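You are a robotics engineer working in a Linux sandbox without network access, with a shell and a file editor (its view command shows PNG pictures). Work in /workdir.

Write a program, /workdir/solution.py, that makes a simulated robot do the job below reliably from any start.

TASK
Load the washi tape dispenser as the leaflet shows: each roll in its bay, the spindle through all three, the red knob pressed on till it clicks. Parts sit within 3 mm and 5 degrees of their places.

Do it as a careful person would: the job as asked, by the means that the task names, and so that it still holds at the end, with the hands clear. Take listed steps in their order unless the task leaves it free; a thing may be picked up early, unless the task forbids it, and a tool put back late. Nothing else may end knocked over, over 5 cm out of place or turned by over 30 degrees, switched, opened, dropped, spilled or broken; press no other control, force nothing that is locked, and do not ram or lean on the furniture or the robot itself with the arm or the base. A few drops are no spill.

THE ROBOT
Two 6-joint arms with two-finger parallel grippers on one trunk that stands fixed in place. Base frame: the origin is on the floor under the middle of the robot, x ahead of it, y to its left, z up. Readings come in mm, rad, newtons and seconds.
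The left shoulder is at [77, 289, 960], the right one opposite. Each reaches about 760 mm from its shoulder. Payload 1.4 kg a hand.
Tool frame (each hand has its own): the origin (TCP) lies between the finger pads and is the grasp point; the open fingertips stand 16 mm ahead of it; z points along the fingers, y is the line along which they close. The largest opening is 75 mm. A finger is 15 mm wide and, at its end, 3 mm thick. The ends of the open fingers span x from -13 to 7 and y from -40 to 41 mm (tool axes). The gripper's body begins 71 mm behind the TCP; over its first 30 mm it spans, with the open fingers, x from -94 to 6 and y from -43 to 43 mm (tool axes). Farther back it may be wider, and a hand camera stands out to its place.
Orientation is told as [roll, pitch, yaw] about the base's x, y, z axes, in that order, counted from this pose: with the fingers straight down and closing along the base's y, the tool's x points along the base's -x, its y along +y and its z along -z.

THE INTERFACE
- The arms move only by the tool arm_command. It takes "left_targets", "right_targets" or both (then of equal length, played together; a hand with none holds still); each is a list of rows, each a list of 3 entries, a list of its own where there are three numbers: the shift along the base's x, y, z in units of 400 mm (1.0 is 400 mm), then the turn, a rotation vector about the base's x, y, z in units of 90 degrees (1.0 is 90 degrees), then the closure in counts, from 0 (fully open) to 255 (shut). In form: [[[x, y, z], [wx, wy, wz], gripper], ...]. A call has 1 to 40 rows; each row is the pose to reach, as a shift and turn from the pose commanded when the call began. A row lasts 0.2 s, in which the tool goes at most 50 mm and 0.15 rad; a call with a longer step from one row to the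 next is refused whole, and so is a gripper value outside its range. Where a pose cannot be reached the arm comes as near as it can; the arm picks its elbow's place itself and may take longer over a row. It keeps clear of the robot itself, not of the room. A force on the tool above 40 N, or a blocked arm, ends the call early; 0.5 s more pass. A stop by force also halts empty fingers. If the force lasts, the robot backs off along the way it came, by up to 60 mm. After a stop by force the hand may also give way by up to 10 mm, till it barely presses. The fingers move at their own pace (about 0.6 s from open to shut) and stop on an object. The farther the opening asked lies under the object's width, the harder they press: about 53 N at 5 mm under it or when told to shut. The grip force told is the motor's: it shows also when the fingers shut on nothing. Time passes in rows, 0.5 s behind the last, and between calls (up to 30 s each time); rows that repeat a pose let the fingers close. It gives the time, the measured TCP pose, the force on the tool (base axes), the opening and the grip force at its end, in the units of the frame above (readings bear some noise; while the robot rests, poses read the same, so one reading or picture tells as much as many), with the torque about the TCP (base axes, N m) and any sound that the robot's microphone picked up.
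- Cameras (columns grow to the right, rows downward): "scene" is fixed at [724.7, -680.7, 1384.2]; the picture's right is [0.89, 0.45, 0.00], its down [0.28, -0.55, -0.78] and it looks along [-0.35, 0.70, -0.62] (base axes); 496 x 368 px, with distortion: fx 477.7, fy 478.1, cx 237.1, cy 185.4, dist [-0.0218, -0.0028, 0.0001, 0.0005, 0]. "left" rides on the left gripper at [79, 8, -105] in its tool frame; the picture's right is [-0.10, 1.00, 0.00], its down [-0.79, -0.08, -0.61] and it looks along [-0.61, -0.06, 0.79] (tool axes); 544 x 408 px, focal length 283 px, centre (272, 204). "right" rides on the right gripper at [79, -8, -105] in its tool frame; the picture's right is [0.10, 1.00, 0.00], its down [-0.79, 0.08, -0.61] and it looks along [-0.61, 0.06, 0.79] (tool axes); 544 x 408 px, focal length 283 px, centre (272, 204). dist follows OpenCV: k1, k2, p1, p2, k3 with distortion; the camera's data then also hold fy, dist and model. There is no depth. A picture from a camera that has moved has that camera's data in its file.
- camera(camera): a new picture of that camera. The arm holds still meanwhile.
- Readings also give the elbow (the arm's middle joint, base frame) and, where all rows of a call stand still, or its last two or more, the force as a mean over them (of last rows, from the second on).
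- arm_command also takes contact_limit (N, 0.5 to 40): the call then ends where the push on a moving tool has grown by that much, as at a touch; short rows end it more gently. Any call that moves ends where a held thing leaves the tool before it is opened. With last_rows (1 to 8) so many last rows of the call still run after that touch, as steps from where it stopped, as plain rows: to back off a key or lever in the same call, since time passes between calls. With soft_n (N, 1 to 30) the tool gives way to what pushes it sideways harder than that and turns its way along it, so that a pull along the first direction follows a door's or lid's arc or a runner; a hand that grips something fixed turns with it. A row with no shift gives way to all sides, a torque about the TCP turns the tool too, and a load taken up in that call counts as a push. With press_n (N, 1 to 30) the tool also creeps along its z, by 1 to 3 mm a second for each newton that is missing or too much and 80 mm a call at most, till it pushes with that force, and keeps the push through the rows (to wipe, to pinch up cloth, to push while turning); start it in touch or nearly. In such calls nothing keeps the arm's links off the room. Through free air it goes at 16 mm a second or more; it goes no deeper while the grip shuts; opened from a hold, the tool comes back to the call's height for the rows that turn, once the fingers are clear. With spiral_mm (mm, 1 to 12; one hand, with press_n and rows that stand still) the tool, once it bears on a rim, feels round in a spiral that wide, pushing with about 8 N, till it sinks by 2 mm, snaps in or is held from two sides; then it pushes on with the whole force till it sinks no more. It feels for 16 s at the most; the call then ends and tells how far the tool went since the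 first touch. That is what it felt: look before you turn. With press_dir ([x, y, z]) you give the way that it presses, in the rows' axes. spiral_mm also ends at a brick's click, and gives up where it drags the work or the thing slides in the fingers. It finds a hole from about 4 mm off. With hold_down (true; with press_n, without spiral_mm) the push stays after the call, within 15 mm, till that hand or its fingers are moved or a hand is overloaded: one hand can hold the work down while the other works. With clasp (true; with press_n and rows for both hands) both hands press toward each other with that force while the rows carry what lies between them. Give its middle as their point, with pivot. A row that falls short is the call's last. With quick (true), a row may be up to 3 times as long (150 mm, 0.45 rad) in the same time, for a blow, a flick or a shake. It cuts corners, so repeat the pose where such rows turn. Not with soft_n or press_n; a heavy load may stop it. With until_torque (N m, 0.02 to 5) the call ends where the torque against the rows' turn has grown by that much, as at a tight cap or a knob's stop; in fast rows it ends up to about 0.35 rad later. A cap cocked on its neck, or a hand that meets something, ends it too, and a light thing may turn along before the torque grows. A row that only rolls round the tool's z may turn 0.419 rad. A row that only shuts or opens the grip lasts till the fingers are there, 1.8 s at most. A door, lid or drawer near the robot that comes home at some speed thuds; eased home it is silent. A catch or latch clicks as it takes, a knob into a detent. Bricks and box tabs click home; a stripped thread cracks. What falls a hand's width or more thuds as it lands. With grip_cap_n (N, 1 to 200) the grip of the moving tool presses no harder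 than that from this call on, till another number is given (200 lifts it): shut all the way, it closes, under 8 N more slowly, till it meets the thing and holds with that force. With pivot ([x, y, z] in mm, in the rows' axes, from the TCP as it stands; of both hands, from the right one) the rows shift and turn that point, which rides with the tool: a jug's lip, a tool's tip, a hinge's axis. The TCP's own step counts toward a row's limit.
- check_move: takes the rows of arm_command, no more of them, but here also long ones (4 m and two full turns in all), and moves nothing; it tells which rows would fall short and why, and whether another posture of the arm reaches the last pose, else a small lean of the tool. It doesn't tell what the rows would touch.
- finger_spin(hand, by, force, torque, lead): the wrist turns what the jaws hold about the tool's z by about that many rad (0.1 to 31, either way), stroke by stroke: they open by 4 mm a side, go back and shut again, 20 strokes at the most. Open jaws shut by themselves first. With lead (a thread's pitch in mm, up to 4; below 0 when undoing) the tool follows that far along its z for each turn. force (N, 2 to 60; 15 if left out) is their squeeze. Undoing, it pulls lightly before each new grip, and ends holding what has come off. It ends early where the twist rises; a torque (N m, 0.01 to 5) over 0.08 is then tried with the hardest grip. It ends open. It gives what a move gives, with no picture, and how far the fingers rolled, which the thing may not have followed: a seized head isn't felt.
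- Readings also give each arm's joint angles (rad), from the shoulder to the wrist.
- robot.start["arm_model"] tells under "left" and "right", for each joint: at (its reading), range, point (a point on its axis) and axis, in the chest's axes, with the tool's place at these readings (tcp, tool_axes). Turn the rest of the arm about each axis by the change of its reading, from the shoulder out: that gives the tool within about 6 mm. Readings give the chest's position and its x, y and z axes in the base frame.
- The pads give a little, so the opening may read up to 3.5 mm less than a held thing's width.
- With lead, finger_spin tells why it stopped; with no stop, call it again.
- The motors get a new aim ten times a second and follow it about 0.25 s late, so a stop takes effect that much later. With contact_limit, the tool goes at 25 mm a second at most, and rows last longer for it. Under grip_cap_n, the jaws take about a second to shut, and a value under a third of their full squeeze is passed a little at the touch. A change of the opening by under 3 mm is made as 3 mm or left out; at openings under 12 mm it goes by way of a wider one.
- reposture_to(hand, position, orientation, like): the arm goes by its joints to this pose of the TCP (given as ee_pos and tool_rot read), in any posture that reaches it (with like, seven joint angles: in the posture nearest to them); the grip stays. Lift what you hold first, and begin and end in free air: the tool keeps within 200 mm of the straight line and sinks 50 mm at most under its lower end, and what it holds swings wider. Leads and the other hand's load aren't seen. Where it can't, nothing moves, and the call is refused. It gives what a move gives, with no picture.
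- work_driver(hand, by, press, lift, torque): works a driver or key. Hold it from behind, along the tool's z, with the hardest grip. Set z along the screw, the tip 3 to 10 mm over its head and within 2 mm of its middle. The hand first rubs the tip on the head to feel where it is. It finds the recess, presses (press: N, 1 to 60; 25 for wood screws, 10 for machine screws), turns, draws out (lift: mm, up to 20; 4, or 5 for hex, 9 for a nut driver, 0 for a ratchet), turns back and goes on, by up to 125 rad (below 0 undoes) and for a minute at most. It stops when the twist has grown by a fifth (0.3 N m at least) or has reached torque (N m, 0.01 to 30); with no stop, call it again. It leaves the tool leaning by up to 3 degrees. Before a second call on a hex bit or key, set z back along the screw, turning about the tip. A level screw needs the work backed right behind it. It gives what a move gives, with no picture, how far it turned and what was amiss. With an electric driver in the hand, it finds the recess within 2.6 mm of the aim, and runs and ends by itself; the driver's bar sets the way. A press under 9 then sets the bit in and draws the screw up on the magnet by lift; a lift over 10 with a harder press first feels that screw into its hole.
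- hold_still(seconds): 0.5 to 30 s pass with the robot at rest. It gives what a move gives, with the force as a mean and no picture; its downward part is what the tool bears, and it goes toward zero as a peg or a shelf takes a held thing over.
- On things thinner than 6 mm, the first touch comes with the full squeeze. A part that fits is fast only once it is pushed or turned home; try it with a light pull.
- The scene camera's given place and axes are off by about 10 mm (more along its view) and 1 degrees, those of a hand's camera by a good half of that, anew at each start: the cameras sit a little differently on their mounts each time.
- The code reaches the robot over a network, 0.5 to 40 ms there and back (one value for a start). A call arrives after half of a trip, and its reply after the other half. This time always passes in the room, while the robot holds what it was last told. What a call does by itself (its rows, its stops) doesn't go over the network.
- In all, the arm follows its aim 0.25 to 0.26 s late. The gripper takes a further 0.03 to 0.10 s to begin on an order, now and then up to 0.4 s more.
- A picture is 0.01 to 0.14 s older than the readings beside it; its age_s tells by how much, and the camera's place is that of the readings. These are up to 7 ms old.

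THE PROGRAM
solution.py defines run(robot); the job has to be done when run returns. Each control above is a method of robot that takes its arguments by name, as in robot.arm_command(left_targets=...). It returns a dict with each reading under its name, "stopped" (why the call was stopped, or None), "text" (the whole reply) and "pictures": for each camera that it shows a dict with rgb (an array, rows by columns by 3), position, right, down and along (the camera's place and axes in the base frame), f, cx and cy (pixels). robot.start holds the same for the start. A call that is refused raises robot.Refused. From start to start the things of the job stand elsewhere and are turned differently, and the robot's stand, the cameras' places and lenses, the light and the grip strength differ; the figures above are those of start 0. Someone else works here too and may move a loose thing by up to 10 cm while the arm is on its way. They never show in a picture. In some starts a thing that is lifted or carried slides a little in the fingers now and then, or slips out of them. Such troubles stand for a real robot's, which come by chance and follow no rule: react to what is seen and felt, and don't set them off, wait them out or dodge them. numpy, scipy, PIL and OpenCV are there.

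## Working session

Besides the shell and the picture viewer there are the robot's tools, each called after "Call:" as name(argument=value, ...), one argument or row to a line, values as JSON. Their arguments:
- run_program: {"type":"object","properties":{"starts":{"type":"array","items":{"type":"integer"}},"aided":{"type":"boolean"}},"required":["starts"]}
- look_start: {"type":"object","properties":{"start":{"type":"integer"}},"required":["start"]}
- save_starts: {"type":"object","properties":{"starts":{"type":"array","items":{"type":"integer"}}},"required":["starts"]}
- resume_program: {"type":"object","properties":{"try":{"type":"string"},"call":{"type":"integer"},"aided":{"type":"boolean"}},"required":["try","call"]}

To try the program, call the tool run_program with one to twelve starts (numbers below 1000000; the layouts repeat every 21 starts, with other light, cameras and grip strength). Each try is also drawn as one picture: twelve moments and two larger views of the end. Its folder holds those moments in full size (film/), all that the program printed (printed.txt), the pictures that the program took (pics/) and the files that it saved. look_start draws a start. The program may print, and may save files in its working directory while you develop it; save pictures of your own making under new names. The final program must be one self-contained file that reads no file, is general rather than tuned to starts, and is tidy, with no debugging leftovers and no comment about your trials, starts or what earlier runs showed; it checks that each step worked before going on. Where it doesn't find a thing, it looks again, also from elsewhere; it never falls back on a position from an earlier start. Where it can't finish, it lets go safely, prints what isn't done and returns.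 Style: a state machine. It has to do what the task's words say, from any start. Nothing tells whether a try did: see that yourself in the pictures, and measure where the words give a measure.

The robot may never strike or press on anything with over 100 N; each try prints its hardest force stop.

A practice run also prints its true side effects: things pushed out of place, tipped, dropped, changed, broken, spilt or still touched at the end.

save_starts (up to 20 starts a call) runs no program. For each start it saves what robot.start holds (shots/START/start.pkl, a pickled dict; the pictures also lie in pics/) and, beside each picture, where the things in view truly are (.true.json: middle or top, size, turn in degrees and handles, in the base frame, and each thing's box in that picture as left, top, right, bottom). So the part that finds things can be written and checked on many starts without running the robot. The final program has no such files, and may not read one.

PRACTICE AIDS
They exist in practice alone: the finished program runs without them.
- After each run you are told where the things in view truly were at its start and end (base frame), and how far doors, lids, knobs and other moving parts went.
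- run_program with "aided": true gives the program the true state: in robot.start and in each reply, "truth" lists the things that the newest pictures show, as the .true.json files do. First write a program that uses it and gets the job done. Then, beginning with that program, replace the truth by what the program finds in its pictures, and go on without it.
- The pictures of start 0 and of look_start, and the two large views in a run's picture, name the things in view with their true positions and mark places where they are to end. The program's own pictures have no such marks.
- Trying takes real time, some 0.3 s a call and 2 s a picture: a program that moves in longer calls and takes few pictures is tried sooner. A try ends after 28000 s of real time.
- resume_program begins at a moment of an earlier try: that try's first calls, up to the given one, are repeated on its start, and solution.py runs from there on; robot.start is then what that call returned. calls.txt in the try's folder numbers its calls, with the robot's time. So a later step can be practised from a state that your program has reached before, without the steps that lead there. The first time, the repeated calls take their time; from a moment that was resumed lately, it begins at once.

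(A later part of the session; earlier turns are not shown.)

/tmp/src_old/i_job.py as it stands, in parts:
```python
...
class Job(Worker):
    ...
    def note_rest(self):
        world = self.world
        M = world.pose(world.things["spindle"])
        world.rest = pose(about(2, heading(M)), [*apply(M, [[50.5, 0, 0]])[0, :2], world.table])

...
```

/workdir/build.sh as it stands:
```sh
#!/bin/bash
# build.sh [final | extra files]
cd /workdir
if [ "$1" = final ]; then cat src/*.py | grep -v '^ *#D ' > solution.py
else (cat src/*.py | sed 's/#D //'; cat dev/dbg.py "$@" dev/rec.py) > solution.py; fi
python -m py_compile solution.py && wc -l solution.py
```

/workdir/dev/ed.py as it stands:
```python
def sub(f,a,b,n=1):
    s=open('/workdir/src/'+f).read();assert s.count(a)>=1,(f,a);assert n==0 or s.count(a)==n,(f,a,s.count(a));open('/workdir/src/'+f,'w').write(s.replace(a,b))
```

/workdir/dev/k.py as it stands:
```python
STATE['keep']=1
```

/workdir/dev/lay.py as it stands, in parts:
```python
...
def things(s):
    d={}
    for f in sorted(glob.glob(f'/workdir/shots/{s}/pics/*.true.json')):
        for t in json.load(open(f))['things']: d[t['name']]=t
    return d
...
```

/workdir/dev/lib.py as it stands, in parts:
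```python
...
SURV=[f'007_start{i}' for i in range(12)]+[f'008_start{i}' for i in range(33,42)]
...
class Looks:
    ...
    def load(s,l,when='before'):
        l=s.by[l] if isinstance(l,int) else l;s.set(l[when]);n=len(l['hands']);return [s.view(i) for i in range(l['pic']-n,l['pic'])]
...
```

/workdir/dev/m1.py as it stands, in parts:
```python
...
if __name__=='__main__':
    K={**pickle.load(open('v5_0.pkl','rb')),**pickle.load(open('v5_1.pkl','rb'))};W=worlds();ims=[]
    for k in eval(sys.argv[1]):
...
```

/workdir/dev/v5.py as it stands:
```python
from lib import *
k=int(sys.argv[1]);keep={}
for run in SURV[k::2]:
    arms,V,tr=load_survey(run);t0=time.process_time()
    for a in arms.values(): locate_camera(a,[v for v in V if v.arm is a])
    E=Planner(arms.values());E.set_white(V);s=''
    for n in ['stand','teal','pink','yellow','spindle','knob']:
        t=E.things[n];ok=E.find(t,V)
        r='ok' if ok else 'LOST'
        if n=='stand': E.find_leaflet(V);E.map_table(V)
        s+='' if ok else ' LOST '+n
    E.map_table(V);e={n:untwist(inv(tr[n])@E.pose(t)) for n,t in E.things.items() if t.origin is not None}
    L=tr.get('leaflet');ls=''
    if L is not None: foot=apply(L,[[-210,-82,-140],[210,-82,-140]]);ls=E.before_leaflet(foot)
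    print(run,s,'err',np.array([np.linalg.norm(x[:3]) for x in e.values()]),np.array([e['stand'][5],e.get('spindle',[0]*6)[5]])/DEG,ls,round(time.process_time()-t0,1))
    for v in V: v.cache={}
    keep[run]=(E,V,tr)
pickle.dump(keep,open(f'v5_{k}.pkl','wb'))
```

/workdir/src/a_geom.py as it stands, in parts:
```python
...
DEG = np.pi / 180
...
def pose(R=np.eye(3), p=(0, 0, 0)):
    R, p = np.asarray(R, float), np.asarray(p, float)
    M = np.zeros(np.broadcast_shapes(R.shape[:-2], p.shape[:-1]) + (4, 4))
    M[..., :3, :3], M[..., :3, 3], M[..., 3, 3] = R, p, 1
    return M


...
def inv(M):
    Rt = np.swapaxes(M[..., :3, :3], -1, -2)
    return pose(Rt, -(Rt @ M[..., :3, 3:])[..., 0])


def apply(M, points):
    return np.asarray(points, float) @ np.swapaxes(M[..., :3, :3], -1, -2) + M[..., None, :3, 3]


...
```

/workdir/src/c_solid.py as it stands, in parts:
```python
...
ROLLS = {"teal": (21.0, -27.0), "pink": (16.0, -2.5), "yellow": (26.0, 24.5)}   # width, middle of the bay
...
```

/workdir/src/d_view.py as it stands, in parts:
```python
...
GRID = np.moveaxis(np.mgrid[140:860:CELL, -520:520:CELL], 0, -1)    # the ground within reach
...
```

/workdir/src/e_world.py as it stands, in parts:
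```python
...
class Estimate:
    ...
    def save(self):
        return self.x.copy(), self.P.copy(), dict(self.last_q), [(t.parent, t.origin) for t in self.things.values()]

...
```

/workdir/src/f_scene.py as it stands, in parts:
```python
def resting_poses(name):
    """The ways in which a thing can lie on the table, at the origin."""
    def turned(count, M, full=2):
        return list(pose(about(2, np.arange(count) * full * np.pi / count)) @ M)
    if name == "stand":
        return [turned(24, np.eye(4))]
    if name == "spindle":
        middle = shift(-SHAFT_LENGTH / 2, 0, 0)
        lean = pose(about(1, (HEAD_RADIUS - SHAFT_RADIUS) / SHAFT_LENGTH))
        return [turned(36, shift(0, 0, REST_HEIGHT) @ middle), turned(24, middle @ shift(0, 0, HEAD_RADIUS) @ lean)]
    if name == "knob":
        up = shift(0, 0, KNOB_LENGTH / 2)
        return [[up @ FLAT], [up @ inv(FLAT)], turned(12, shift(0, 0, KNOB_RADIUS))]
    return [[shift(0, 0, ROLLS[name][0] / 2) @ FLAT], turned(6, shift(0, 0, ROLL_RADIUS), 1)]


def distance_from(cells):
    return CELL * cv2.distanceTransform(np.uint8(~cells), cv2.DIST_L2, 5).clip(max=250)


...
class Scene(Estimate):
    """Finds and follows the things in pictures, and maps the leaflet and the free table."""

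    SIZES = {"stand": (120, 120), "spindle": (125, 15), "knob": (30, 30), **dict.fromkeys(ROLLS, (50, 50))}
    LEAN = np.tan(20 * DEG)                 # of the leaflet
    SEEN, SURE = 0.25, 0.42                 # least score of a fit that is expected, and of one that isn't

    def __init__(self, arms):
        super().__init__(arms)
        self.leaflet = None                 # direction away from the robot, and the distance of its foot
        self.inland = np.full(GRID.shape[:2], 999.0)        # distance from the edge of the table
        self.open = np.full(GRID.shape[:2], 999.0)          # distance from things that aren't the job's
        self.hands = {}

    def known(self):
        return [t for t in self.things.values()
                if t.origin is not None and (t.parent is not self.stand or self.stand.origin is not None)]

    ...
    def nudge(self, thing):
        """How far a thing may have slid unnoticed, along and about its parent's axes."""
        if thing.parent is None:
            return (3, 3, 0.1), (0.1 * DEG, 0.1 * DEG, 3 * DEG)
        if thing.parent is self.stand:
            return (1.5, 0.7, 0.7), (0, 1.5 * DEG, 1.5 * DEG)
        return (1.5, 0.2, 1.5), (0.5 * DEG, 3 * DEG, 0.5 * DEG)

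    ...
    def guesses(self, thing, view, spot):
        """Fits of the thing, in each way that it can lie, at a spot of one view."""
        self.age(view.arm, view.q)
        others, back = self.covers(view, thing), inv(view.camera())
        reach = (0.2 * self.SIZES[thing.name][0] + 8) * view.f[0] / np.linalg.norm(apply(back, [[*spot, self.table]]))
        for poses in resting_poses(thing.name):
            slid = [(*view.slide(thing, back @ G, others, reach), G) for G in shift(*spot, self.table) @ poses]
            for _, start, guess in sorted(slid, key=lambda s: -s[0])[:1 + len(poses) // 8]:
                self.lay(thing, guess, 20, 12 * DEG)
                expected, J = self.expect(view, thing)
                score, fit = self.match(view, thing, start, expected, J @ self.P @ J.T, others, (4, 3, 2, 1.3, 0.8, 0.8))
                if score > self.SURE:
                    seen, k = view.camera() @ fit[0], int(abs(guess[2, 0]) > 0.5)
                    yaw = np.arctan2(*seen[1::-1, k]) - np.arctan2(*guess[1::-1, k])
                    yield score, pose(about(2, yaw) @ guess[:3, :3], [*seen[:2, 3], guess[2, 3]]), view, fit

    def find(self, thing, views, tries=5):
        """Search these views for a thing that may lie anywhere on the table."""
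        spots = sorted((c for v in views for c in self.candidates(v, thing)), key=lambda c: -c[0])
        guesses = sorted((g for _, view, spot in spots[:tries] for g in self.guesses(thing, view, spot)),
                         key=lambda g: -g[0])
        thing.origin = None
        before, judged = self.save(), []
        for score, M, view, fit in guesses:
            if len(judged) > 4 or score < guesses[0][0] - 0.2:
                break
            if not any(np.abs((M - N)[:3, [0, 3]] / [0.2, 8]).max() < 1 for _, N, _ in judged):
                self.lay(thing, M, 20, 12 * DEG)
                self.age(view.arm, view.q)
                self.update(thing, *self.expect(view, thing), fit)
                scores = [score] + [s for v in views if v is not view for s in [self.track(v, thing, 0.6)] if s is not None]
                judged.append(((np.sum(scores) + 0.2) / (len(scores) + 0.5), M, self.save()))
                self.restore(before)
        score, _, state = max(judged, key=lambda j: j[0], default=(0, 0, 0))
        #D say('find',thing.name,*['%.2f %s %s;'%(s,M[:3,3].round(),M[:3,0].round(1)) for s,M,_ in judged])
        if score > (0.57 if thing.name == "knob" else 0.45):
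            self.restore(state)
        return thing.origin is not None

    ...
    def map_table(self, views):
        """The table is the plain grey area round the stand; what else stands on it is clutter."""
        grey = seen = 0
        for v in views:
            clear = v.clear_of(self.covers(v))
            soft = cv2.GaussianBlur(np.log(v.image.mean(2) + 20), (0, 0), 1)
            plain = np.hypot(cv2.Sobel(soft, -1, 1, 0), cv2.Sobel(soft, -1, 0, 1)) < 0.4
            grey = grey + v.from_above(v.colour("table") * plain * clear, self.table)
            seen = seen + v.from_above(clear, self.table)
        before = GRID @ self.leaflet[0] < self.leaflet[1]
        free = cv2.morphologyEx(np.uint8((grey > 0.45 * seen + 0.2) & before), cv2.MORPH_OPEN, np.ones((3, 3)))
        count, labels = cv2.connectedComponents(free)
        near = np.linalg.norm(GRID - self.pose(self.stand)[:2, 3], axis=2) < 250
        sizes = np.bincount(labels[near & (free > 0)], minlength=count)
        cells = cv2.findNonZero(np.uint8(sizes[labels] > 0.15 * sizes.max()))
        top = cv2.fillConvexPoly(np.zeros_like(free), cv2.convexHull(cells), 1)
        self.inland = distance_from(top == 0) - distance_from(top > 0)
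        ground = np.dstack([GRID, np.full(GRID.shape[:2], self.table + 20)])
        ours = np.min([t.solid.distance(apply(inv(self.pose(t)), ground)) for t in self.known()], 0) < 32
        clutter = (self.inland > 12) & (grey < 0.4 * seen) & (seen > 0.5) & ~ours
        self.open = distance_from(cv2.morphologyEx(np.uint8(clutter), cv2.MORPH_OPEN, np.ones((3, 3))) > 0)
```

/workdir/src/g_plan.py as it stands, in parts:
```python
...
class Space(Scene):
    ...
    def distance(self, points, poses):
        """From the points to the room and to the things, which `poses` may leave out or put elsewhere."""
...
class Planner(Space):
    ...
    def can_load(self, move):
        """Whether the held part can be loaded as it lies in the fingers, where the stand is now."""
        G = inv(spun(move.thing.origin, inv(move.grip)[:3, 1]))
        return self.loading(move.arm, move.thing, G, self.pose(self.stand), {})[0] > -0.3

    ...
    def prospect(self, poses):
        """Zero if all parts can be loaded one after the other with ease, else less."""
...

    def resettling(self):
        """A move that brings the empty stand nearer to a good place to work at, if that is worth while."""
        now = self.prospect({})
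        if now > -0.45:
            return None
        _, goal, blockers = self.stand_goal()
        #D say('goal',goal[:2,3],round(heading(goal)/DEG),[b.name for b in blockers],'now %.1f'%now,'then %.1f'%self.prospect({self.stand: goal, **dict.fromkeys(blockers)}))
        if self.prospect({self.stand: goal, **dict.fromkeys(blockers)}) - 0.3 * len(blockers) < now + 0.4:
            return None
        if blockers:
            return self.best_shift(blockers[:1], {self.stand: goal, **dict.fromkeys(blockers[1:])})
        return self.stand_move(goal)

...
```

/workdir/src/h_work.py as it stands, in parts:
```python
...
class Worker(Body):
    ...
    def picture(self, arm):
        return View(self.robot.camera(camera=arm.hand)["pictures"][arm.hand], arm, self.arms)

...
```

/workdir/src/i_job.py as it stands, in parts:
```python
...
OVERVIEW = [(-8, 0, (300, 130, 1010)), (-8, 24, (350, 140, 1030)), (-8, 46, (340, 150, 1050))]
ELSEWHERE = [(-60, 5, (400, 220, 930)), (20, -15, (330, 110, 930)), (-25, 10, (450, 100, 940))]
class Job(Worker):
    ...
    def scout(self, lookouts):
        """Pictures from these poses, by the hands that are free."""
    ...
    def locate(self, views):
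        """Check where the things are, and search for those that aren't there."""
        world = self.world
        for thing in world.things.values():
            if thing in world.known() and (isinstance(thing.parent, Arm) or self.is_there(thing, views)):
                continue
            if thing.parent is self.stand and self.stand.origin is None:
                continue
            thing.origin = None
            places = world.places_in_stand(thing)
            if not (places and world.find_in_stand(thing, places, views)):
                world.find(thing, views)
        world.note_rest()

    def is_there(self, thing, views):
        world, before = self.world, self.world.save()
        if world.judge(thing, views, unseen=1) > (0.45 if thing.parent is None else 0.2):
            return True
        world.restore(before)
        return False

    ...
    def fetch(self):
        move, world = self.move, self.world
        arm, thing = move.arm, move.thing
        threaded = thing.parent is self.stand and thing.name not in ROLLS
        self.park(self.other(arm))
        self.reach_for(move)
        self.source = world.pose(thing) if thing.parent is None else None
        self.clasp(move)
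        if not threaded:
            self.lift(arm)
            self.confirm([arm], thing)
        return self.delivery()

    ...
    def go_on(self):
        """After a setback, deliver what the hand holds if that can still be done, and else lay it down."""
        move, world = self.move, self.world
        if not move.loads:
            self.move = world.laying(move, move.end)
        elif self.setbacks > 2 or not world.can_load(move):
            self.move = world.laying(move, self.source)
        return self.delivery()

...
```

View /workdir/v/a.png

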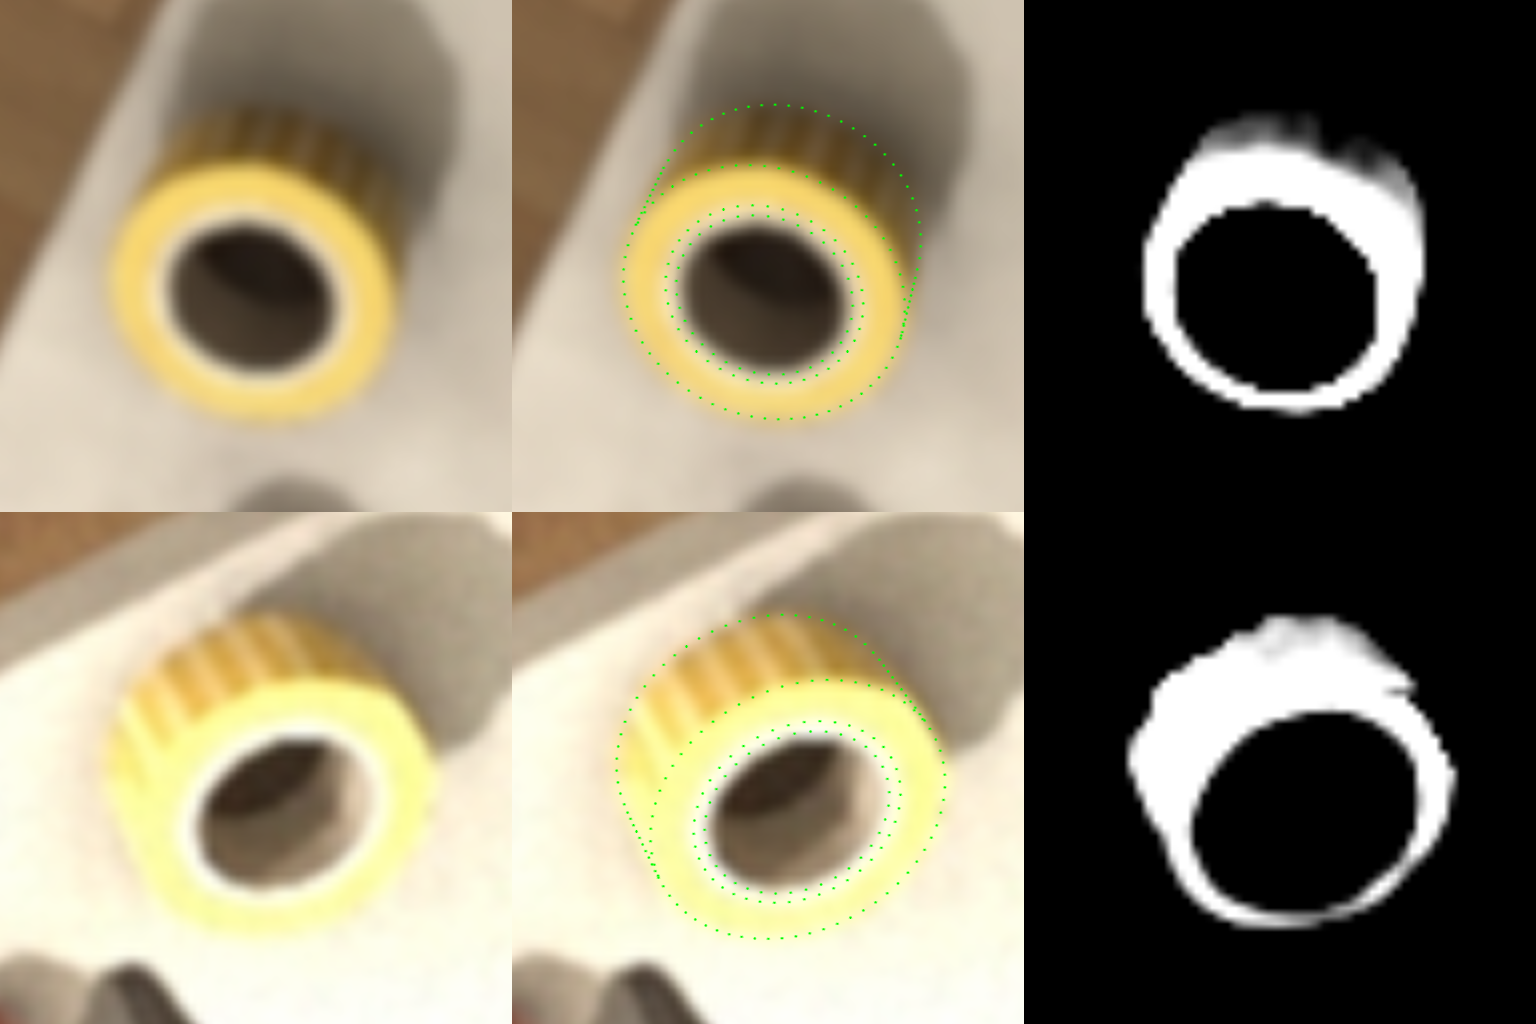

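```bash
cd /workdir/dev && python - <<'EOF'
from ed import sub
sub('f_scene.py','''    SEEN, SURE = 0.25, 0.42                 # least score of a fit that is expected, and of one that isn't
''','''    SEEN, SURE = 0.25, 0.42                 # least score of a fit that is expected, and of one that isn't
    FOUND = {"stand": 0.42, "spindle": 0.44, "knob": 0.55, **dict.fromkeys(ROLLS, 0.35)}    # in a search
''')
sub('f_scene.py','''                if score > self.SURE:
                    seen, k''','''                if score > self.FOUND[thing.name]:
                    seen, k''')
sub('f_scene.py','if score > (0.57 if thing.name == "knob" else 0.45):','if score > self.FOUND[thing.name]:')
sub('f_scene.py','''        ground = np.dstack([GRID, np.full(GRID.shape[:2], self.table + 20)])
        ours = np.min([t.solid.distance(apply(inv(self.pose(t)), ground)) for t in self.known()], 0) < 32
        clutter = (self.inland > 12) & (grey < 0.4 * seen) & (seen > 0.5) & ~ours
        self.open = distance_from(cv2.morphologyEx(np.uint8(clutter), cv2.MORPH_OPEN, np.ones((3, 3))) > 0)
''','''        self.open = distance_from((self.inland > 12) & (grey < 0.4 * seen) & (seen > 0.5))
        self.claim(self.known())

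    def claim(self, things):
        """What was seen at the places of these things isn't clutter."""
        ground, clutter = np.dstack([GRID, np.full(GRID.shape[:2], self.table + 20)]), self.open == 0
        for thing in things:
            clutter &= thing.solid.distance(apply(inv(self.pose(thing)), ground)) > 32
        self.open = distance_from(cv2.morphologyEx(np.uint8(clutter), cv2.MORPH_OPEN, np.ones((3, 3))) > 0)
''')
sub('i_job.py','''        world = self.world
        views = [self.picture(arm) for arm in self.arms] + self.scout(OVERVIEW[:2])
        self.locate(views)
        if len(world.known()) < len(world.things):
            self.locate(views + self.scout(ELSEWHERE))
''','''        world = self.world
        missing = [t for t in self.parts if t not in world.known() and not t.handled]
        views = [self.picture(arm) for arm in self.arms] + self.scout(OVERVIEW[:2])
        self.locate(views)
        if len(world.known()) < len(world.things):
            self.locate(views + self.scout(ELSEWHERE))
        world.claim(t for t in missing if t in world.known())
''')
sub('i_job.py','(0.45 if thing.parent is None else 0.2)','(0.33 if thing.parent is None else 0.2)')
sub('i_job.py','''        elif self.setbacks > 2 or not world.can_load(move):''','''        elif self.setbacks > 2 or not world.can_load(move) or world.unsettled():''')
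sub('g_plan.py','''    def resettling(self):''','''    def unsettled(self):
        """Whether the stand is empty and at a place where some part can't be loaded well."""
        return not any(t.parent is self.stand for t in self.known()) and self.prospect({}) < -2

    def resettling(self):''')
EOF
export OMP_NUM_THREADS=1 OPENBLAS_NUM_THREADS=1; (python v5.py 0 > o1 & python v5.py 1 > o2; wait); cat o1 o2 | cut -c1-100;  python p4.py '3,9'; cd ..; ./build.sh dev/k.py
```

```text
007_start0  err [4.9 4.7 4.6 5.8 5.9 5.2] [-0.1  0.3] [4.7 4.7] 11.9
007_start2  err [2.4 4.7 2.4 3.8 1.9 2.3] [ 0.3 -0.3] [10.6  3.7] 13.2
007_start4  err [2.4 2.1 2.7 1.7 5.1 2.9] [-0.4 -0. ] [11.3  4.4] 12.6
007_start6  err [5.8 5.9 6.  4.9 4.7 5. ] [-0.4 -0. ] [15.5  8.6] 13.9
007_start8  err [1.8 3.2 1.5 3.1 1.8 3.3] [-0.3  0. ] [12.9 -0.9] 12.9
007_start10  err [4.6 5.4 5.3 4.8 4.7 6.3] [0.6 0.7]  13.6
008_start33  err [6.2 6.2 5.7 6.4 6.8 7.5] [-0.6 -0.4] [13.1  6.2] 13.5
008_start35  err [5.2 6.2 6.4 5.7 5.1 5.4] [0.2 0.4] [2.1 8.9] 11.9
008_start37  err [0.9 2.9 3.6 4.6 3.1 1. ] [-0.2  0. ] [6.4 6.4] 12.9
008_start39  err [4.  4.9 4.1 5.  5.2 5.4] [-0.1  0. ] [5.7 5.7] 12.8
008_start41  err [3.9 4.9 6.8 4.2 4.3 3.9] [0.4 0.3] [3.6 3.6] 13.1
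007_start1  err [6.4 6.4 5.1 6.3 7.  6.8] [-0.8  0.2] [ 4.5 -2.3] 14.5
007_start3  err [5.6 4.5 5.7 4.4 5.  4.6] [-0.3  0.1] [11.8 11.8] 13.5
007_start5  err [3.  2.2 2.5 2.  4.9 2.7] [-0.6 -0.2] [7.9 7.9] 12.4
007_start7  err [12.  11.7 11.7 11.2 11.1 10.9] [-0.1 -0.6] [16.5  9.6] 14.1
007_start9  err [4.6 6.6 6.2 6.4 8.  6.8] [-0.4 -3.7] [7.8 0.9] 13.4
007_start11  err [8.  7.3 7.4 8.3 8.4 7. ] [-0.   0.1] [9.  2.2] 11.6
008_start34  err [2.9 3.9 5.1 3.7 1.9 4.4] [-0.2 -0.3] [13.   6.1] 12.0
008_start36  err [10.4  9.9  9.5  9.6 10.   9.3] [ 0.3 -0.5] [16.   9.1] 10.7
008_start38  err [5.7 7.2 4.5 4.4 5.8 4.1] [-0.5 -0.9] [ 9.9 -3.9] 14.5
008_start40  err [7.2 6.7 7.2 7.5 8.9 6.7] [-0.1  0.3] [18.5  4.7] 13.4
3: (590,21,-61) [stand l1.7 (500,60,-40)] tea:l2.1 pin:l1.5 yel:l1.5 spi:r1.6 kno:l2.1 back 1.8 room 0.25 room 0.60 9s
9: (544,-24,-91) tea:l2.2 pin:l1.4 yel:r1.8 spi:r0.3 kno:l1.7 back 1.9 room 0.15 room 0.25 6s
2121 solution.py
```

```bash
cd /workdir/dev && python - <<'EOF'
from ed import sub
sub('g_plan.py','''        return not any(t.parent is self.stand for t in self.known()) and self.prospect({}) < -2''','''        held = {t: None for t in self.known() if isinstance(t.parent, Arm)}
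        return not any(t.parent is self.stand for t in self.known()) and self.prospect(held) < -2''')
EOF
export OMP_NUM_THREADS=1 OPENBLAS_NUM_THREADS=1; cat > m3.py <<'EOF'
from m1 import *
K={**pickle.load(open('v5_0.pkl','rb')),**pickle.load(open('v5_1.pkl','rb'))}
for run in SURV[int(sys.argv[1])::2]:
    E,V,tr=K[run];t=E.things['spindle'];t.origin=None;print(run,end=' ');E.find(t,V)
EOF
(D=1 python m3.py 0 > o1 & D=1 python m3.py 1 >o2; wait); cat o1 o2 | grep -v '^ *0 *loosen' | sed 's/ 0 *loosen.*//' | cut -c1-250
```

```text
007_start0  
  0 find spindle 0.74 [ 587. -278.  769.] [-0.7  0.7  0. ]; 0.71 [ 596. -291.  759.] [-0.7  0.7 -0.1]; 0.67 [ 597. -281.  759.] [-0.7  0.7 -0.1]; 0.61 [ 517. -202.  759.] [ 0.8 -0.6 -0.1]; 0.61 [ 522. -221.  759.] [ 0.7 -0.7 -0.1];
007_start2   0 find spindle 0.56 [493.  -5. 766.] [ 0.7 -0.7  0. ]; 0.71 [573. -92. 766.] [-0.7  0.7  0. ]; 0.68 [ 584. -100.  756.] [-0.7  0.7 -0.1];
007_start4   0 find spindle 0.74 [ 573. -219.  765.] [-0.7  0.8  0. ]; 0.68 [ 579. -218.  755.] [-0.6  0.8 -0.1]; 0.56 [ 515. -152.  755.] [ 0.7 -0.8 -0.1];
007_start6  
  0 find spindle 0.67 [ 575. -344.  760.] [-0.8  0.6  0. ]; 0.61 [ 585. -350.  750.] [-0.8  0.6 -0.1]; 0.56 [ 499. -278.  750.] [ 0.8 -0.6 -0.1]; 0.59 [ 562. -333.  760.] [-0.8  0.6  0. ]; 0.62 [ 576. -351.  750.] [-0.8  0.6 -0.1];
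007_start8   0 find spindle 0.73 [ 533. -187.  763.] [-0.6  0.8  0. ]; 0.68 [ 543. -198.  753.] [-0.6  0.8 -0.1]; 0.66 [ 540. -188.  753.] [-0.6  0.8 -0.1]; 0.52 [ 483. -114.  753.] [ 0.6 -0.8 -0.1];
007_start10   0 find spindle 0.58 [439. -30. 769.] [0.3 0.9 0. ]; 0.52 [445. -26. 759.] [ 0.4  0.9 -0.1]; 0.44 [ 524. -358.  759.] [ 0.   1.  -0.1]; 0.43 [ 514. -242.  769.] [ 0. -1.  0.]; 0.42 [ 517. -353.  769.] [-0.  1.  0.];
008_start33   0 find spindle 0.76 [ 551. -273.  758.] [-0.5  0.9  0. ]; 0.70 [ 559. -282.  748.] [-0.5  0.9 -0.1]; 0.70 [ 542. -260.  758.] [-0.5  0.9  0. ]; 0.68 [ 549. -270.  748.] [-0.5  0.9 -0.1]; 0.60 [ 507. -200.  748.] [ 0.5 -0.8 -0.1];
008_start35   0 find spindle 0.62 [ 546. -201.  749.] [ 0.   1.  -0.1]; 0.63 [ 538. -192.  759.] [-0.1  1.   0. ]; 0.61 [ 544. -192.  749.] [ 0.   1.  -0.1];
008_start37   0 find spindle 0.70 [ 614. -218.  764.] [-0.7  0.7  0. ]; 0.67 [ 627. -231.  754.] [-0.7  0.7 -0.1]; 0.67 [ 623. -221.  754.] [-0.6  0.8 -0.1]; 0.53 [ 554. -154.  754.] [ 0.7 -0.7 -0.1];
008_start39   0 find spindle 0.66 [ 559. -199.  761.] [-0.4  0.9  0. ]; 0.63 [ 570. -213.  751.] [-0.4  0.9 -0.1]; 0.62 [ 565. -199.  751.] [-0.4  0.9 -0.1]; 0.46 [ 525. -118.  751.] [ 0.5 -0.9 -0.1]; 0.48 [ 517. -103.  761.] [ 0.4 -0.9  0. ];
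008_start41  
  0 find spindle 0.69 [ 565. -189.  768.] [-0.8  0.6  0. ]; 0.64 [ 574. -191.  758.] [-0.8  0.6 -0.1]; 0.65 [ 578. -201.  758.] [-0.8  0.6 -0.1]; 0.68 [ 556. -183.  768.] [-0.8  0.6  0. ]; 0.54 [ 495. -140.  758.] [ 0.8 -0.6 -0.1];
007_start1   0 find spindle 0.66 [ 501. -247.  755.] [-0.6  0.8 -0.1]; 0.70 [ 493. -235.  765.] [-0.6  0.8  0. ]; 0.70 [ 495. -243.  765.] [-0.6  0.8  0. ]; 0.66 [ 504. -256.  755.] [-0.6  0.8 -0.1]; 0.50 [ 440. -174.  755.] [ 0.6 -0.8 -0.1];
007_start3   0 find spindle 0.59 [ 544. -111.  760.] [-0.6  0.8  0. ]; 0.55 [ 554. -121.  750.] [-0.5  0.8 -0.1]; 0.55 [ 564. -133.  750.] [-0.5  0.8 -0.1]; 0.58 [ 553. -123.  760.] [-0.6  0.8  0. ]; 0.40 [503. -50. 750.] [ 0.6 -0.8 -0.1];
007_start5  
  0 find spindle 0.66 [ 571. -224.  762.] [-0.5  0.9  0. ]; 0.62 [ 582. -238.  752.] [-0.5  0.9 -0.1]; 0.62 [ 564. -213.  762.] [-0.5  0.9  0. ]; 0.52 [ 529. -151.  752.] [ 0.5 -0.8 -0.1]; 0.58 [ 577. -223.  752.] [-0.5  0.9 -0.1];
007_start7   0 find spindle 0.73 [544.   5. 755.] [-0.8  0.7  0. ]; 0.70 [553.   1. 745.] [-0.7  0.7 -0.1]; 0.69 [552.   9. 745.] [-0.7  0.7 -0.1];
007_start9   0 find spindle 0.68 [ 474. -236.  756.] [ 0.3  1.  -0.1]; 0.68 [ 478. -247.  756.] [ 0.3  1.  -0.1]; 0.68 [ 466. -239.  766.] [0.2 1.  0. ]; 0.64 [ 473. -220.  766.] [0.2 1.  0. ]; 0.53 [ 500. -128.  756.] [-0.2 -1.  -0.1];
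007_start11  
  0 find spindle 0.71 [ 529. -130.  757.] [-0.8  0.5  0. ]; 0.71 [ 535. -141.  747.] [-0.9  0.5 -0.1]; 0.68 [ 535. -130.  747.] [-0.8  0.6 -0.1]; 0.70 [ 520. -126.  757.] [-0.8  0.5  0. ];
008_start34   0 find spindle 0.74 [492. -41. 764.] [-0.7  0.7  0. ]; 0.71 [501. -47. 754.] [-0.7  0.7 -0.1]; 0.71 [503. -51. 764.] [-0.8  0.7  0. ]; 0.56 [424.  19. 764.] [ 0.8 -0.7  0. ];
008_start36   0 find spindle 0.66 [499. -69. 745.] [-0.5  0.9 -0.1]; 0.67 [494. -62. 755.] [-0.5  0.8  0. ];
008_start38  
  0 find spindle 0.67 [ 461. -136.  768.] [-0.2  1.   0. ]; 0.66 [ 468. -146.  758.] [-0.2  1.  -0.1]; 0.55 [437.  -9. 758.] [ 0.3 -1.  -0.1]; 0.65 [ 466. -131.  758.] [-0.2  1.  -0.1]; 0.66 [ 459. -121.  768.] [-0.2  1.   0. ];
008_start40  
  0 find spindle 0.68 [ 527. -122.  758.] [-0.8  0.7  0. ]; 0.69 [ 538. -131.  758.] [-0.8  0.7  0. ]; 0.65 [ 537. -130.  748.] [-0.8  0.7 -0.1]; 0.57 [457. -61. 758.] [ 0.8 -0.7  0. ]; 0.64 [ 548. -137.  748.] [-0.8  0.6 -0.1];
```

```bash
cd /workdir/dev && python - <<'EOF'
from ed import sub
sub('f_scene.py','''        if thing.parent is None:
            return (3, 3, 0.1), (0.1 * DEG, 0.1 * DEG, 3 * DEG)''','''        if thing.parent is None:
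            rise = 2.5 if thing.name == "spindle" else 0.1
            return (3, 3, rise), (0.5 * rise * DEG, 0.5 * rise * DEG, 3 * DEG)''')
sub('f_scene.py','''                judged.append(((np.sum(scores) + 0.2) / (len(scores) + 0.5), M, self.save()))
''','''                moved = not thing.handled and abs(M[2, 3] - self.table - resting_poses(thing.name)[0][0][2, 3]) > 4
                judged.append(((np.sum(scores) + 0.2) / (len(scores) + 0.5) - 0.05 * moved, M, self.save()))
''')
sub('f_scene.py','''    """The ways in which a thing can lie on the table, at the origin."""''','''    """The ways in which a thing can lie on the table, at the origin; the usual one comes first."""''')
sub('i_job.py','''        self.source = world.pose(thing) if thing.parent is None else None
''','''        self.source = world.pose(thing) if thing.parent is None else None
        world.note_rest()
''')
EOF
export OMP_NUM_THREADS=1 OPENBLAS_NUM_THREADS=1; (python v5.py 0 > o1 & python v5.py 1 > o2; wait); cat o1 o2 | cut -c1-100; cd ..; ./build.sh dev/k.py
```

```text
007_start0  err [5.  4.8 4.7 5.5 6.  5.4] [-0.1  0.3] [4.6 4.6] 12.1
007_start2  err [2.5 4.8 2.6 4.1 2.  2.6] [ 0.3 -0.3] [10.6  3.7] 11.9
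007_start4  err [2.4 2.1 2.7 1.8 5.2 2.9] [-0.4 -0. ] [11.3  4.4] 11.2
007_start6  err [5.7 5.9 6.1 4.9 4.6 5. ] [-0.4 -0. ] [15.4  8.6] 12.9
007_start8  err [1.7 3.2 1.5 3.1 1.7 3.3] [-0.3  0. ] [12.9 -0.9] 12.4
007_start10  err [4.8 4.8 4.9 4.7 4.8 5.4] [0.6 0.7]  13.3
008_start33  err [6.2 6.2 5.8 6.5 6.9 7.6] [-0.6 -0.4] [13.1  6.2] 12.4
008_start35  err [5.3 6.3 6.6 6.3 5.3 5.5] [0.2 0.4] [2.1 9. ] 12.0
008_start37  err [0.9 2.9 3.5 4.5 3.1 1. ] [-0.2  0. ] [6.3 6.3] 11.8
008_start39  err [4.  4.8 4.  5.1 5.4 5.1] [-0.1  0.1] [5.7 5.7] 12.0
008_start41  err [3.9 5.  6.8 4.3 4.3 4. ] [0.4 0.3] [3.6 3.6] 12.7
007_start1  err [4.5 4.9 3.7 4.6 4.6 4.4] [-0.6  0.4] [ 6.2 -0.7] 13.7
007_start3  err [5.1 3.4 4.3 3.8 3.9 4. ] [-0.6  0.1] [20.4  6.6] 11.3
007_start5  err [3.  2.2 2.6 2.  4.9 2.8] [-0.6 -0.2] [7.9 7.9] 10.9
007_start7  err [12.  11.6 11.8 11.4 11.1 10.9] [-0.1 -0.6] [16.5  9.7] 13.2
007_start9  err [3.8 5.6 4.9 5.6 4.4 5. ] [-0.4  0. ] [8.  1.2] 13.2
007_start11  err [8.1 7.3 7.5 8.3 8.4 7.1] [-0.   0.1] [9.  2.1] 11.3
008_start34  err [2.9 3.9 5.1 3.7 1.9 4.4] [-0.2 -0.3] [13.   6.1] 11.4
008_start36  err [10.4  9.9  9.5  9.6 10.   9.3] [ 0.3 -0.5] [16.   9.1] 11.2
008_start38  err [4.4 5.4 3.7 4.7 5.1 5.3] [-0.4 -0.8] [ 8.4 -5.4] 13.3
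008_start40  err [7.2 6.7 7.2 7.4 9.  6.7] [-0.1  0.3] [18.5  4.8] 13.1
2125 solution.py
```

Call:
run_program(
  starts=[22,23,24,30],
)

```text
start 22: the program ran to its end; ended at 655 s after 445 calls; force stops 0; side effects: none; picture: runs/020_start22/film.png
truly, at the start (base frame, mm): dispenser stand middle [508.0, -29.0, 772.0], turned -38.0 degrees; teal washi roll middle [352.0, 34.0, 750.0], turned -59.0 degrees; pink washi roll middle [379.0, 129.0, 748.0], turned 174.0 degrees; yellow washi roll middle [381.0, -64.0, 753.0], turned -102.0 degrees; spindle middle [464.0, -190.0, 764.0], turned -52.0 degrees; red end knob middle [607.0, -107.0, 749.0], turned -175.0 degrees; spindle rest middle [468.0, -194.0, 752.0], turned -52.0 degrees; dispenser leaflet middle [637.0, 71.0, 880.0], turned -43.0 degrees
truly, at the end (base frame, mm): dispenser stand middle [509.0, -30.0, 772.0], turned -39.0 degrees; teal washi roll middle [494.0, -6.0, 783.0], turned 51.0 degrees; pink washi roll middle [513.0, -22.0, 783.0], turned -129.0 degrees; yellow washi roll middle [534.0, -39.0, 783.0], turned 51.0 degrees; spindle middle [517.0, -25.0, 783.0], turned -130.0 degrees; red end knob middle [468.0, 16.0, 783.0], turned -130.0 degrees; spindle rest middle [467.0, -195.0, 752.0], turned -51.0 degrees; dispenser leaflet middle [637.0, 71.0, 880.0], turned -43.0 degrees
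fetch: the teal isn't where it was expected
seat_roll: the teal roll doesn't go down into its bay
seat_roll: the teal roll doesn't go down into its bay
seat_roll: the teal roll doesn't go down into its bay
seat_roll: the teal roll doesn't go down into its bay

start 23: the program ran to its end; ended at 407 s after 260 calls; force stops 0; side effects: none; picture: runs/020_start23/film.png
truly, at the start (base frame, mm): dispenser stand middle [510.0, 124.0, 772.0], turned -51.0 degrees; teal washi roll middle [275.0, 114.0, 750.0], turned 42.0 degrees; pink washi roll middle [432.0, 57.0, 748.0], turned 37.0 degrees; yellow washi roll middle [363.0, 145.0, 753.0], turned -105.0 degrees; spindle middle [532.0, -48.0, 764.0], turned -47.0 degrees; red end knob middle [644.0, 26.0, 749.0], turned 21.0 degrees; dispenser leaflet middle [617.0, 235.0, 880.0], turned -45.0 degrees; spindle rest middle [536.0, -52.0, 752.0], turned -47.0 degrees
truly, at the end (base frame, mm): dispenser stand middle [510.0, 124.0, 772.0], turned -51.0 degrees; teal washi roll middle [501.0, 150.0, 783.0], turned 39.0 degrees; pink washi roll middle [516.0, 131.0, 783.0], turned 39.0 degrees; yellow washi roll middle [532.0, 111.0, 783.0], turned -141.0 degrees; spindle middle [519.0, 128.0, 783.0], turned -141.0 degrees; red end knob middle [479.0, 177.0, 783.0], turned 39.0 degrees; dispenser leaflet middle [617.0, 235.0, 880.0], turned -45.0 degrees; spindle rest middle [534.0, -53.0, 752.0], turned -48.0 degrees

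start 24: the program ran to its end; ended at 443 s after 278 calls; force stops 0; side effects: none; picture: runs/020_start24/film.png
truly, at the start (base frame, mm): dispenser stand middle [587.0, 23.0, 772.0], turned -61.0 degrees; teal washi roll middle [354.0, 124.0, 750.0], turned -56.0 degrees; pink washi roll middle [433.0, 219.0, 748.0], turned -170.0 degrees; yellow washi roll middle [374.0, 30.0, 753.0], turned -135.0 degrees; spindle middle [517.0, -75.0, 764.0], turned -56.0 degrees; red end knob middle [448.0, 3.0, 749.0], turned -129.0 degrees; spindle rest middle [521.0, -80.0, 752.0], turned -56.0 degrees; dispenser leaflet middle [652.0, 200.0, 880.0], turned -45.0 degrees
truly, at the end (base frame, mm): dispenser stand middle [496.0, 59.0, 772.0], turned -40.0 degrees; teal washi roll middle [482.0, 83.0, 783.0], turned 50.0 degrees; pink washi roll middle [500.0, 67.0, 783.0], turned -130.0 degrees; yellow washi roll middle [520.0, 51.0, 783.0], turned 50.0 degrees; spindle middle [504.0, 64.0, 783.0], turned -130.0 degrees; red end knob middle [455.0, 105.0, 783.0], turned 50.0 degrees; spindle rest middle [520.0, -80.0, 752.0], turned -56.0 degrees; dispenser leaflet middle [652.0, 200.0, 880.0], turned -45.0 degrees
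fetch: the stand isn't where it was expected

start 30: the program ran to its end; ended at 445 s after 282 calls; force stops 0; side effects: none; picture: runs/020_start30/film.png
truly, at the start (base frame, mm): dispenser stand middle [547.0, -28.0, 772.0], turned -91.0 degrees; teal washi roll middle [436.0, -11.0, 750.0], turned 14.0 degrees; pink washi roll middle [503.0, 162.0, 748.0], turned -18.0 degrees; yellow washi roll middle [416.0, 134.0, 753.0], turned 61.0 degrees; spindle middle [487.0, -186.0, 764.0], turned -103.0 degrees; red end knob middle [504.0, 241.0, 749.0], turned -169.0 degrees; spindle rest middle [486.0, -192.0, 752.0], turned -103.0 degrees; red-wheeled roller middle [440.0, -351.0, 767.0], turned 60.0 degrees; roller rest middle [472.0, -340.0, 754.0], turned -90.0 degrees; plain fluted roller middle [504.0, -340.0, 767.0], turned 42.0 degrees; bearing block middle [417.0, -510.0, 752.0], turned -90.0 degrees; dispenser leaflet middle [708.0, -37.0, 880.0], turned -90.0 degrees
truly, at the end (base frame, mm): dispenser stand middle [541.0, -22.0, 772.0], turned -80.0 degrees; teal washi roll middle [545.0, 6.0, 783.0], turned 10.0 degrees; pink washi roll middle [549.0, -19.0, 783.0], turned -170.0 degrees; yellow washi roll middle [554.0, -46.0, 783.0], turned 10.0 degrees; spindle middle [550.0, -23.0, 783.0], turned -170.0 degrees; red end knob middle [540.0, 39.0, 783.0], turned -170.0 degrees; red-wheeled roller middle [440.0, -351.0, 767.0], turned 60.0 degrees; roller rest middle [472.0, -340.0, 754.0], turned -90.0 degrees; plain fluted roller middle [504.0, -340.0, 767.0], turned 42.0 degrees; spindle rest middle [485.0, -192.0, 752.0], turned -103.0 degrees; bearing block middle [417.0, -510.0, 752.0], turned -90.0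 degrees
```

```bash
cd /workdir && ls runs/020_start22 | grep -v state_ && head -c 600 runs/020_start22/printed.txt && tail -5 runs/020_start22/calls.txt | cut -c1-200; ls runs/020_start22/film | head -20; ls runs/020_start22/pics | tail -4; grep -v ' pic ' runs/020_start22/log.txt | cut -c1-200 | grep -v 'CHECKPOINT' | grep -v '  glide\| go \|judge' | head -120
```

```text
calls.txt
film
film.png
follow.pkl
log.txt
looks.pkl
pics
printed.txt
rec.pkl
solution.py
fetch: the teal isn't where it was expected
seat_roll: the teal roll doesn't go down into its bay
seat_roll: the teal roll doesn't go down into its bay
seat_roll: the teal roll doesn't go down into its bay
seat_roll: the teal roll doesn't go down into its bay
441 638.0 s camera
442 644.1 s arm_command
443 649.4 s arm_command
444 649.4 s camera
445 654.5 s arm_command
00_0s.png
01_47s.png
02_80s.png
03_109s.png
04_141s.png
05_181s.png
06_215s.png
07_282s.png
08_355s.png
09_442s.png
10_551s.png
11_655s.png
482_left.json
482_left.png
486_right.json
486_right.png
  0 == STATE survey
  9     loosen stand left [17.2 -1.6  2.4 -0.3 -1.1  0.1]
  9 find stand 0.57 [514. -18. 740.] [ 0.7 -0.7  0. ]; 0.70 [516. -29. 740.] [ 0.7 -0.7  0. ]; 0.67 [514. -40. 740.] [ 0.7 -0.7  0. ]; 0.59 [503. -22. 740.] [ 0.8 -0.6  0. ];
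  9 find teal 0.60 [349.  32. 748.] [ 0.  0. -1.];
  9 find pink 0.60 [381. 128. 745.] [ 0. -0. -1.];
  9 find yellow 0.62 [383. -66. 750.] [ 0. -0. -1.];
  9 find spindle 0.74 [ 498. -241.  761.] [-0.6  0.8  0. ]; 0.73 [ 492. -230.  761.] [-0.6  0.8  0. ]; 0.62 [ 499. -241.  751.] [-0.6  0.8 -0.1]; 0.57 [ 422. -139.  761.] [ 0.6 -0.8  0. ]; 0.48 [ 443.
  9 find knob 0.71 [ 608. -113.  746.] [ 0. -0. -1.]; 0.60 [ 598. -113.  751.] [ 0.5 -0.8  0. ]; 0.49 [ 599. -113.  751.] [1. 0. 0.]; 0.54 [ 604. -113.  746.] [0. 0. 1.];
  9 == STATE choose
  9 world sta(508,-33,736|-38) tea(350,30,746|120) pin(378,127,744|148) yel(381,-68,749|123) spi(498,-240,760|128) kno(607,-111,745|-168) table 736.5
  9 goal [500. -40.] -40 [] now -1.5 then -1.4
  9 == STATE fetch teal left 1.3 load
 13 TROUBLE the teal isn't where it was expected
 13 == STATE recover
 14 == STATE search
 20 find teal 0.67 [410.  76. 748.] [ 0.  0. -1.];
 20 == STATE choose
 20 world sta(509,-32,737|-38) tea(410,75,748|98) pin(379,127,745|169) yel(381,-67,750|103) spi(500,-238,761|128) kno(608,-111,746|-156) table 737.6
 20 goal [ 520. -120.] -50 [] now -1.7 then -1.5
 20 == STATE fetch teal left 0.8 load
 34 clasp teal 46.8 [-0.3 -0.4  0.9 -0.  -0.  -0. ]
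 36 == STATE seat_roll
 40     loosen teal left [-1.3  0.9  0.4  0.1  1.4 -0.3]
 40 find pink 0.39 [379. 128. 746.] [ 0.  0. -1.];
 43 bring teal [-22.   9.  98.] off [ 0.4  0.8 -0.6] 0.2 in hand [ 0.3 -0.2 -1.1 -1.9  1.  -1. ]
 46 bring teal [-23.   9.  75.] off [-0.8  1.7 -1.5] 0.1 in hand [ 0.2 -0.1 -1.1 -1.8  1.  -0.9]
 51 bring teal [-26.   9.  59.] off [0.5 0.5 0.1] 0.2 in hand [ 0.3 -0.1 -1.3 -1.9  0.9 -1. ]
 54 before release [1.1 0.3 9.4]
 57 before release [0.9 0.4 9.6]
 60 before release [1.  0.2 9.6]
 60 == STATE recover
 61 == STATE search
 65 == STATE choose
 65 world sta(509,-31,738|-38) tea(495,-7,849|-38) pin(379,127,746|129) yel(381,-66,751|107) spi(501,-237,762|128) kno(607,-109,747|-149) table 738.7
 65 == STATE go_on
 65 == STATE seat_roll
 72     loosen teal right [-1.   0.2  0.4 -0.1 -2.6  1. ]
 72 bring teal [-22.   9.  98.] off [-0.4  0.4 -0.4] 2.5 in hand [ 0.9 -0.2 -1.8 -2.3 -2.  -1.2]
 76 bring teal [-22.   9.  98.] off [-0.2  0.8 -0.4] 0.6 in hand [ 0.7 -0.2 -1.9 -2.6 -1.6 -1.4]
 79 bring teal [-23.   9.  75.] off [-0.5 -0.2  0.4] 0.3 in hand [ 0.8 -0.2 -1.8 -2.7 -1.4 -1.4]
 84     loosen teal right [-0.1 -0.1  0.   0.2  3.8  0.5]
 84 bring teal [-26.   9.  59.] off [ 1.5 -0.6  1.4] 3.8 in hand [ 0.2 -0.2 -1.7 -3.1  2.4 -1.5]
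 88 bring teal [-26.   9.  59.] off [-0.4 -0.7 -0.8] 0.5 in hand [ 0.9 -0.2 -2.1 -3.5  2.5 -1.7]
 91 before release [ 6.4 -2.8 16.6]
 94 before release [ 7.6 -3.  18.8]
 97 before release [ 7.9 -2.9 18.9]
 97 == STATE recover
 99 == STATE search
103 == STATE choose
103 world sta(509,-31,739|-38) tea(498,-13,847|-38) pin(379,127,746|117) yel(381,-66,751|107) spi(500,-236,762|128) kno(608,-109,747|-145) table 738.9
103 == STATE go_on
103 == STATE seat_roll
107 find pink 0.39 [380. 124. 747.] [ 0.  0. -1.];
113 bring teal [-22.   9.  98.] off [0.5 2.2 0.3] 0.6 in hand [ 0.8 -0.1 -1.9 -3.   1.  -1.5]
117 bring teal [-23.   9.  75.] off [-0.3 -0.8 -0.2] 0.1 in hand [ 0.7 -0.1 -1.8 -2.9  1.  -1.5]
123 bring teal [-26.   9.  59.] off [ 0.4 -1.7  0.1] 0.7 in hand [ 0.8 -0.1 -1.9 -2.9  1.  -1.4]
126 bring teal [-26.   9.  59.] off [ 0.1 -0.5  0.4] 0.2 in hand [ 0.8 -0.1 -1.9 -2.9  1.1 -1.4]
129     loosen stand right [ 1.9  0.3 -0.2  0.   0.  -0.3]
129 before release [ 0.9 -1.9  9.9]
132 before release [ 0.9 -0.9 10. ]
135 before release [ 0.9 -0.9 10. ]
135 == STATE recover
137 == STATE search
141 == STATE choose
141 world sta(510,-31,739|-38) tea(490,-5,839|-38) pin(379,124,746|107) yel(381,-65,751|108) spi(500,-236,762|128) kno(607,-109,747|-138) table 738.9
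141 == STATE go_on
141 == STATE set_down
144     loosen teal left [ 1.7 -1.5  0.  -0.2 -1.5  0.8]
144     loosen teal left [ 1.7 -1.5  0.  -0.2 -1.5  0.8]
144     loosen teal left [ 1.7 -1.5  0.  -0.2 -1.5  0.8]
151 == STATE choose
151 world sta(509,-30,739|-38) tea(399,62,748|143) pin(379,128,746|121) yel(381,-64,751|105) spi(500,-235,762|128) kno(607,-107,747|-140) table 738.9
151 goal [500. -40.] -40 [] now -1.6 then -1.4
151 == STATE fetch teal left 1.1 load
160 clasp teal 46.8 [-0.3  0.4  0.8 -0.1 -0.1  0.1]
162 == STATE seat_roll
166     loosen teal left [-1.2  1.5 -0.   0.  -0.1 -0.7]
166     loosen teal left [-1.2  1.5 -0.   0.  -0.1 -0.7]
166     loosen teal left [-1.2  1.5 -0.   0.  -0.1 -0.7]
170 bring teal [-22.   9.  98.] off [-0.1 -0.6 -1.1] 0.2 in hand [ 0.8 -0.1 -1.2 -1.4  2.  -0.7]
173 bring teal [-23.   9.  75.] off [-0.6 -1.1 -1.8] 0.1 in hand [ 0.6 -0.  -1.1 -1.4  1.9 -0.7]
178 bring teal [-26.   9.  59.] off [ 0.5  0.3 -0.5] 0.5 in hand [ 0.6 -0.1 -1.  -1.3  1.9 -0.7]
181     loosen stand left [-0.2  0.8 -0.9 -0.2 -1.2  0.8]
181 before release [ 1.5 -1.4  9.9]
184 before release [ 7.9 -2.1 18.1]
187 before release [ 7.9 -2.2 18.2]
187 == STATE recover
188 == STATE search
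192 == STATE choose
192 world sta(509,-29,739|-39) tea(498,-12,849|-38) pin(379,129,746|120) yel(381,-63,751|107) spi(500,-234,762|128) kno(607,-107,747|-142) table 738.9
192 == STATE go_on
192 == STATE seat_roll
200 bring teal [-22.   9.  98.] off [-0.3  2.  -0.5] 0.3 in hand [ 0.7 -0.1 -1.2 -1.5  1.2 -0.8]
203 bring teal [-23.   9.  75.] off [-1.2  0.6 -0.7] 0.4 in hand [ 0.7 -0.1 -1.2 -1.5  1.2 -0.8]
206 bring teal [-26.   9.  59.] off [ 1.2 -0.4  1.2] 0.4 in hand [ 0.7 -0.1 -1.3 -1.5  1.1 -0.8]
209 bring teal [-26.   9.  59.] off [ 0.1 -0.5  0.2] 0.4 in hand [ 0.8 -0.1 -1.3 -1.5  1.  -0.8]
212 before release [0.6 0.7 6. ]
215 before release [0.7 0.7 6.2]
218 before release [0.6 0.8 6.7]
222 seated teal [0.3 0.3 0.2] [57.   0.1  0.5]
222 == STATE choose
222 world sta(510,-30,739|-39) tea(495,-6,782|-39) pin(379,129,746|119) yel(381,-63,751|105) spi(500,-234,762|128) kno(607,-107,747|-139) table 738.9
222 == STATE fetch pink left 1.2 load
231 clasp pink 46.3 [-0.   0.5  0.8 -0.1 -0.4  0.1]
233 == STATE seat_roll
237     loosen pink left [-1.   1.1  0.3  0.1 -0.8 -0.4]
243 bring pink [-0.5  9.  98. ] off [0.9 1.2 0.3] 0.3 in hand [ 0.5 -0.2 -1.3  0.2 -1.5  0.1]
247 bring pink [-1.5  9.  75. ] off [-0.1 -0.5 -0.3] 0.4 in hand [ 0.7 -0.2 -1.5  0.3 -1.4  0.2]
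251 bring pink [-2.5  9.  59. ] off [-0.3 -0.8 -0.6] 0.2 in hand [ 0.8 -0.1 -1.6  0.4 -1.5  0.2]
254 before release [ 1.7 -0.4  6.2]
257 before release [ 1.3 -0.1  5.3]
260 before release [ 1.1 -0.1  5.2]
264 seated pink [ 0.1 -0.2  0.1] [57.   0.5  0.2]
264 == STATE choose
264 world sta(510,-29,739|-39) tea(495,-5,782|-39) pin(513,-21,782|-38) yel(381,-63,751|104) spi(500,-234,762|128) kno(607,-106,747|-138) table 738.9
264 == STATE fetch yellow left 1.4 load
275 clasp yellow 46.4 [-1.2 -0.3  0.7  0.1 -0.2  0. ]
277 == STATE seat_roll
281     loosen yellow left [-1.   1.1 -0.  -0.  -0.6 -1. ]
286 bring yellow [22.2  9.  98. ] off [ 0.1 -0.8 -0.7] 0.5 in hand [ 0.3 -0.  -0.9 -1.9 -0.3 -1.2]
```

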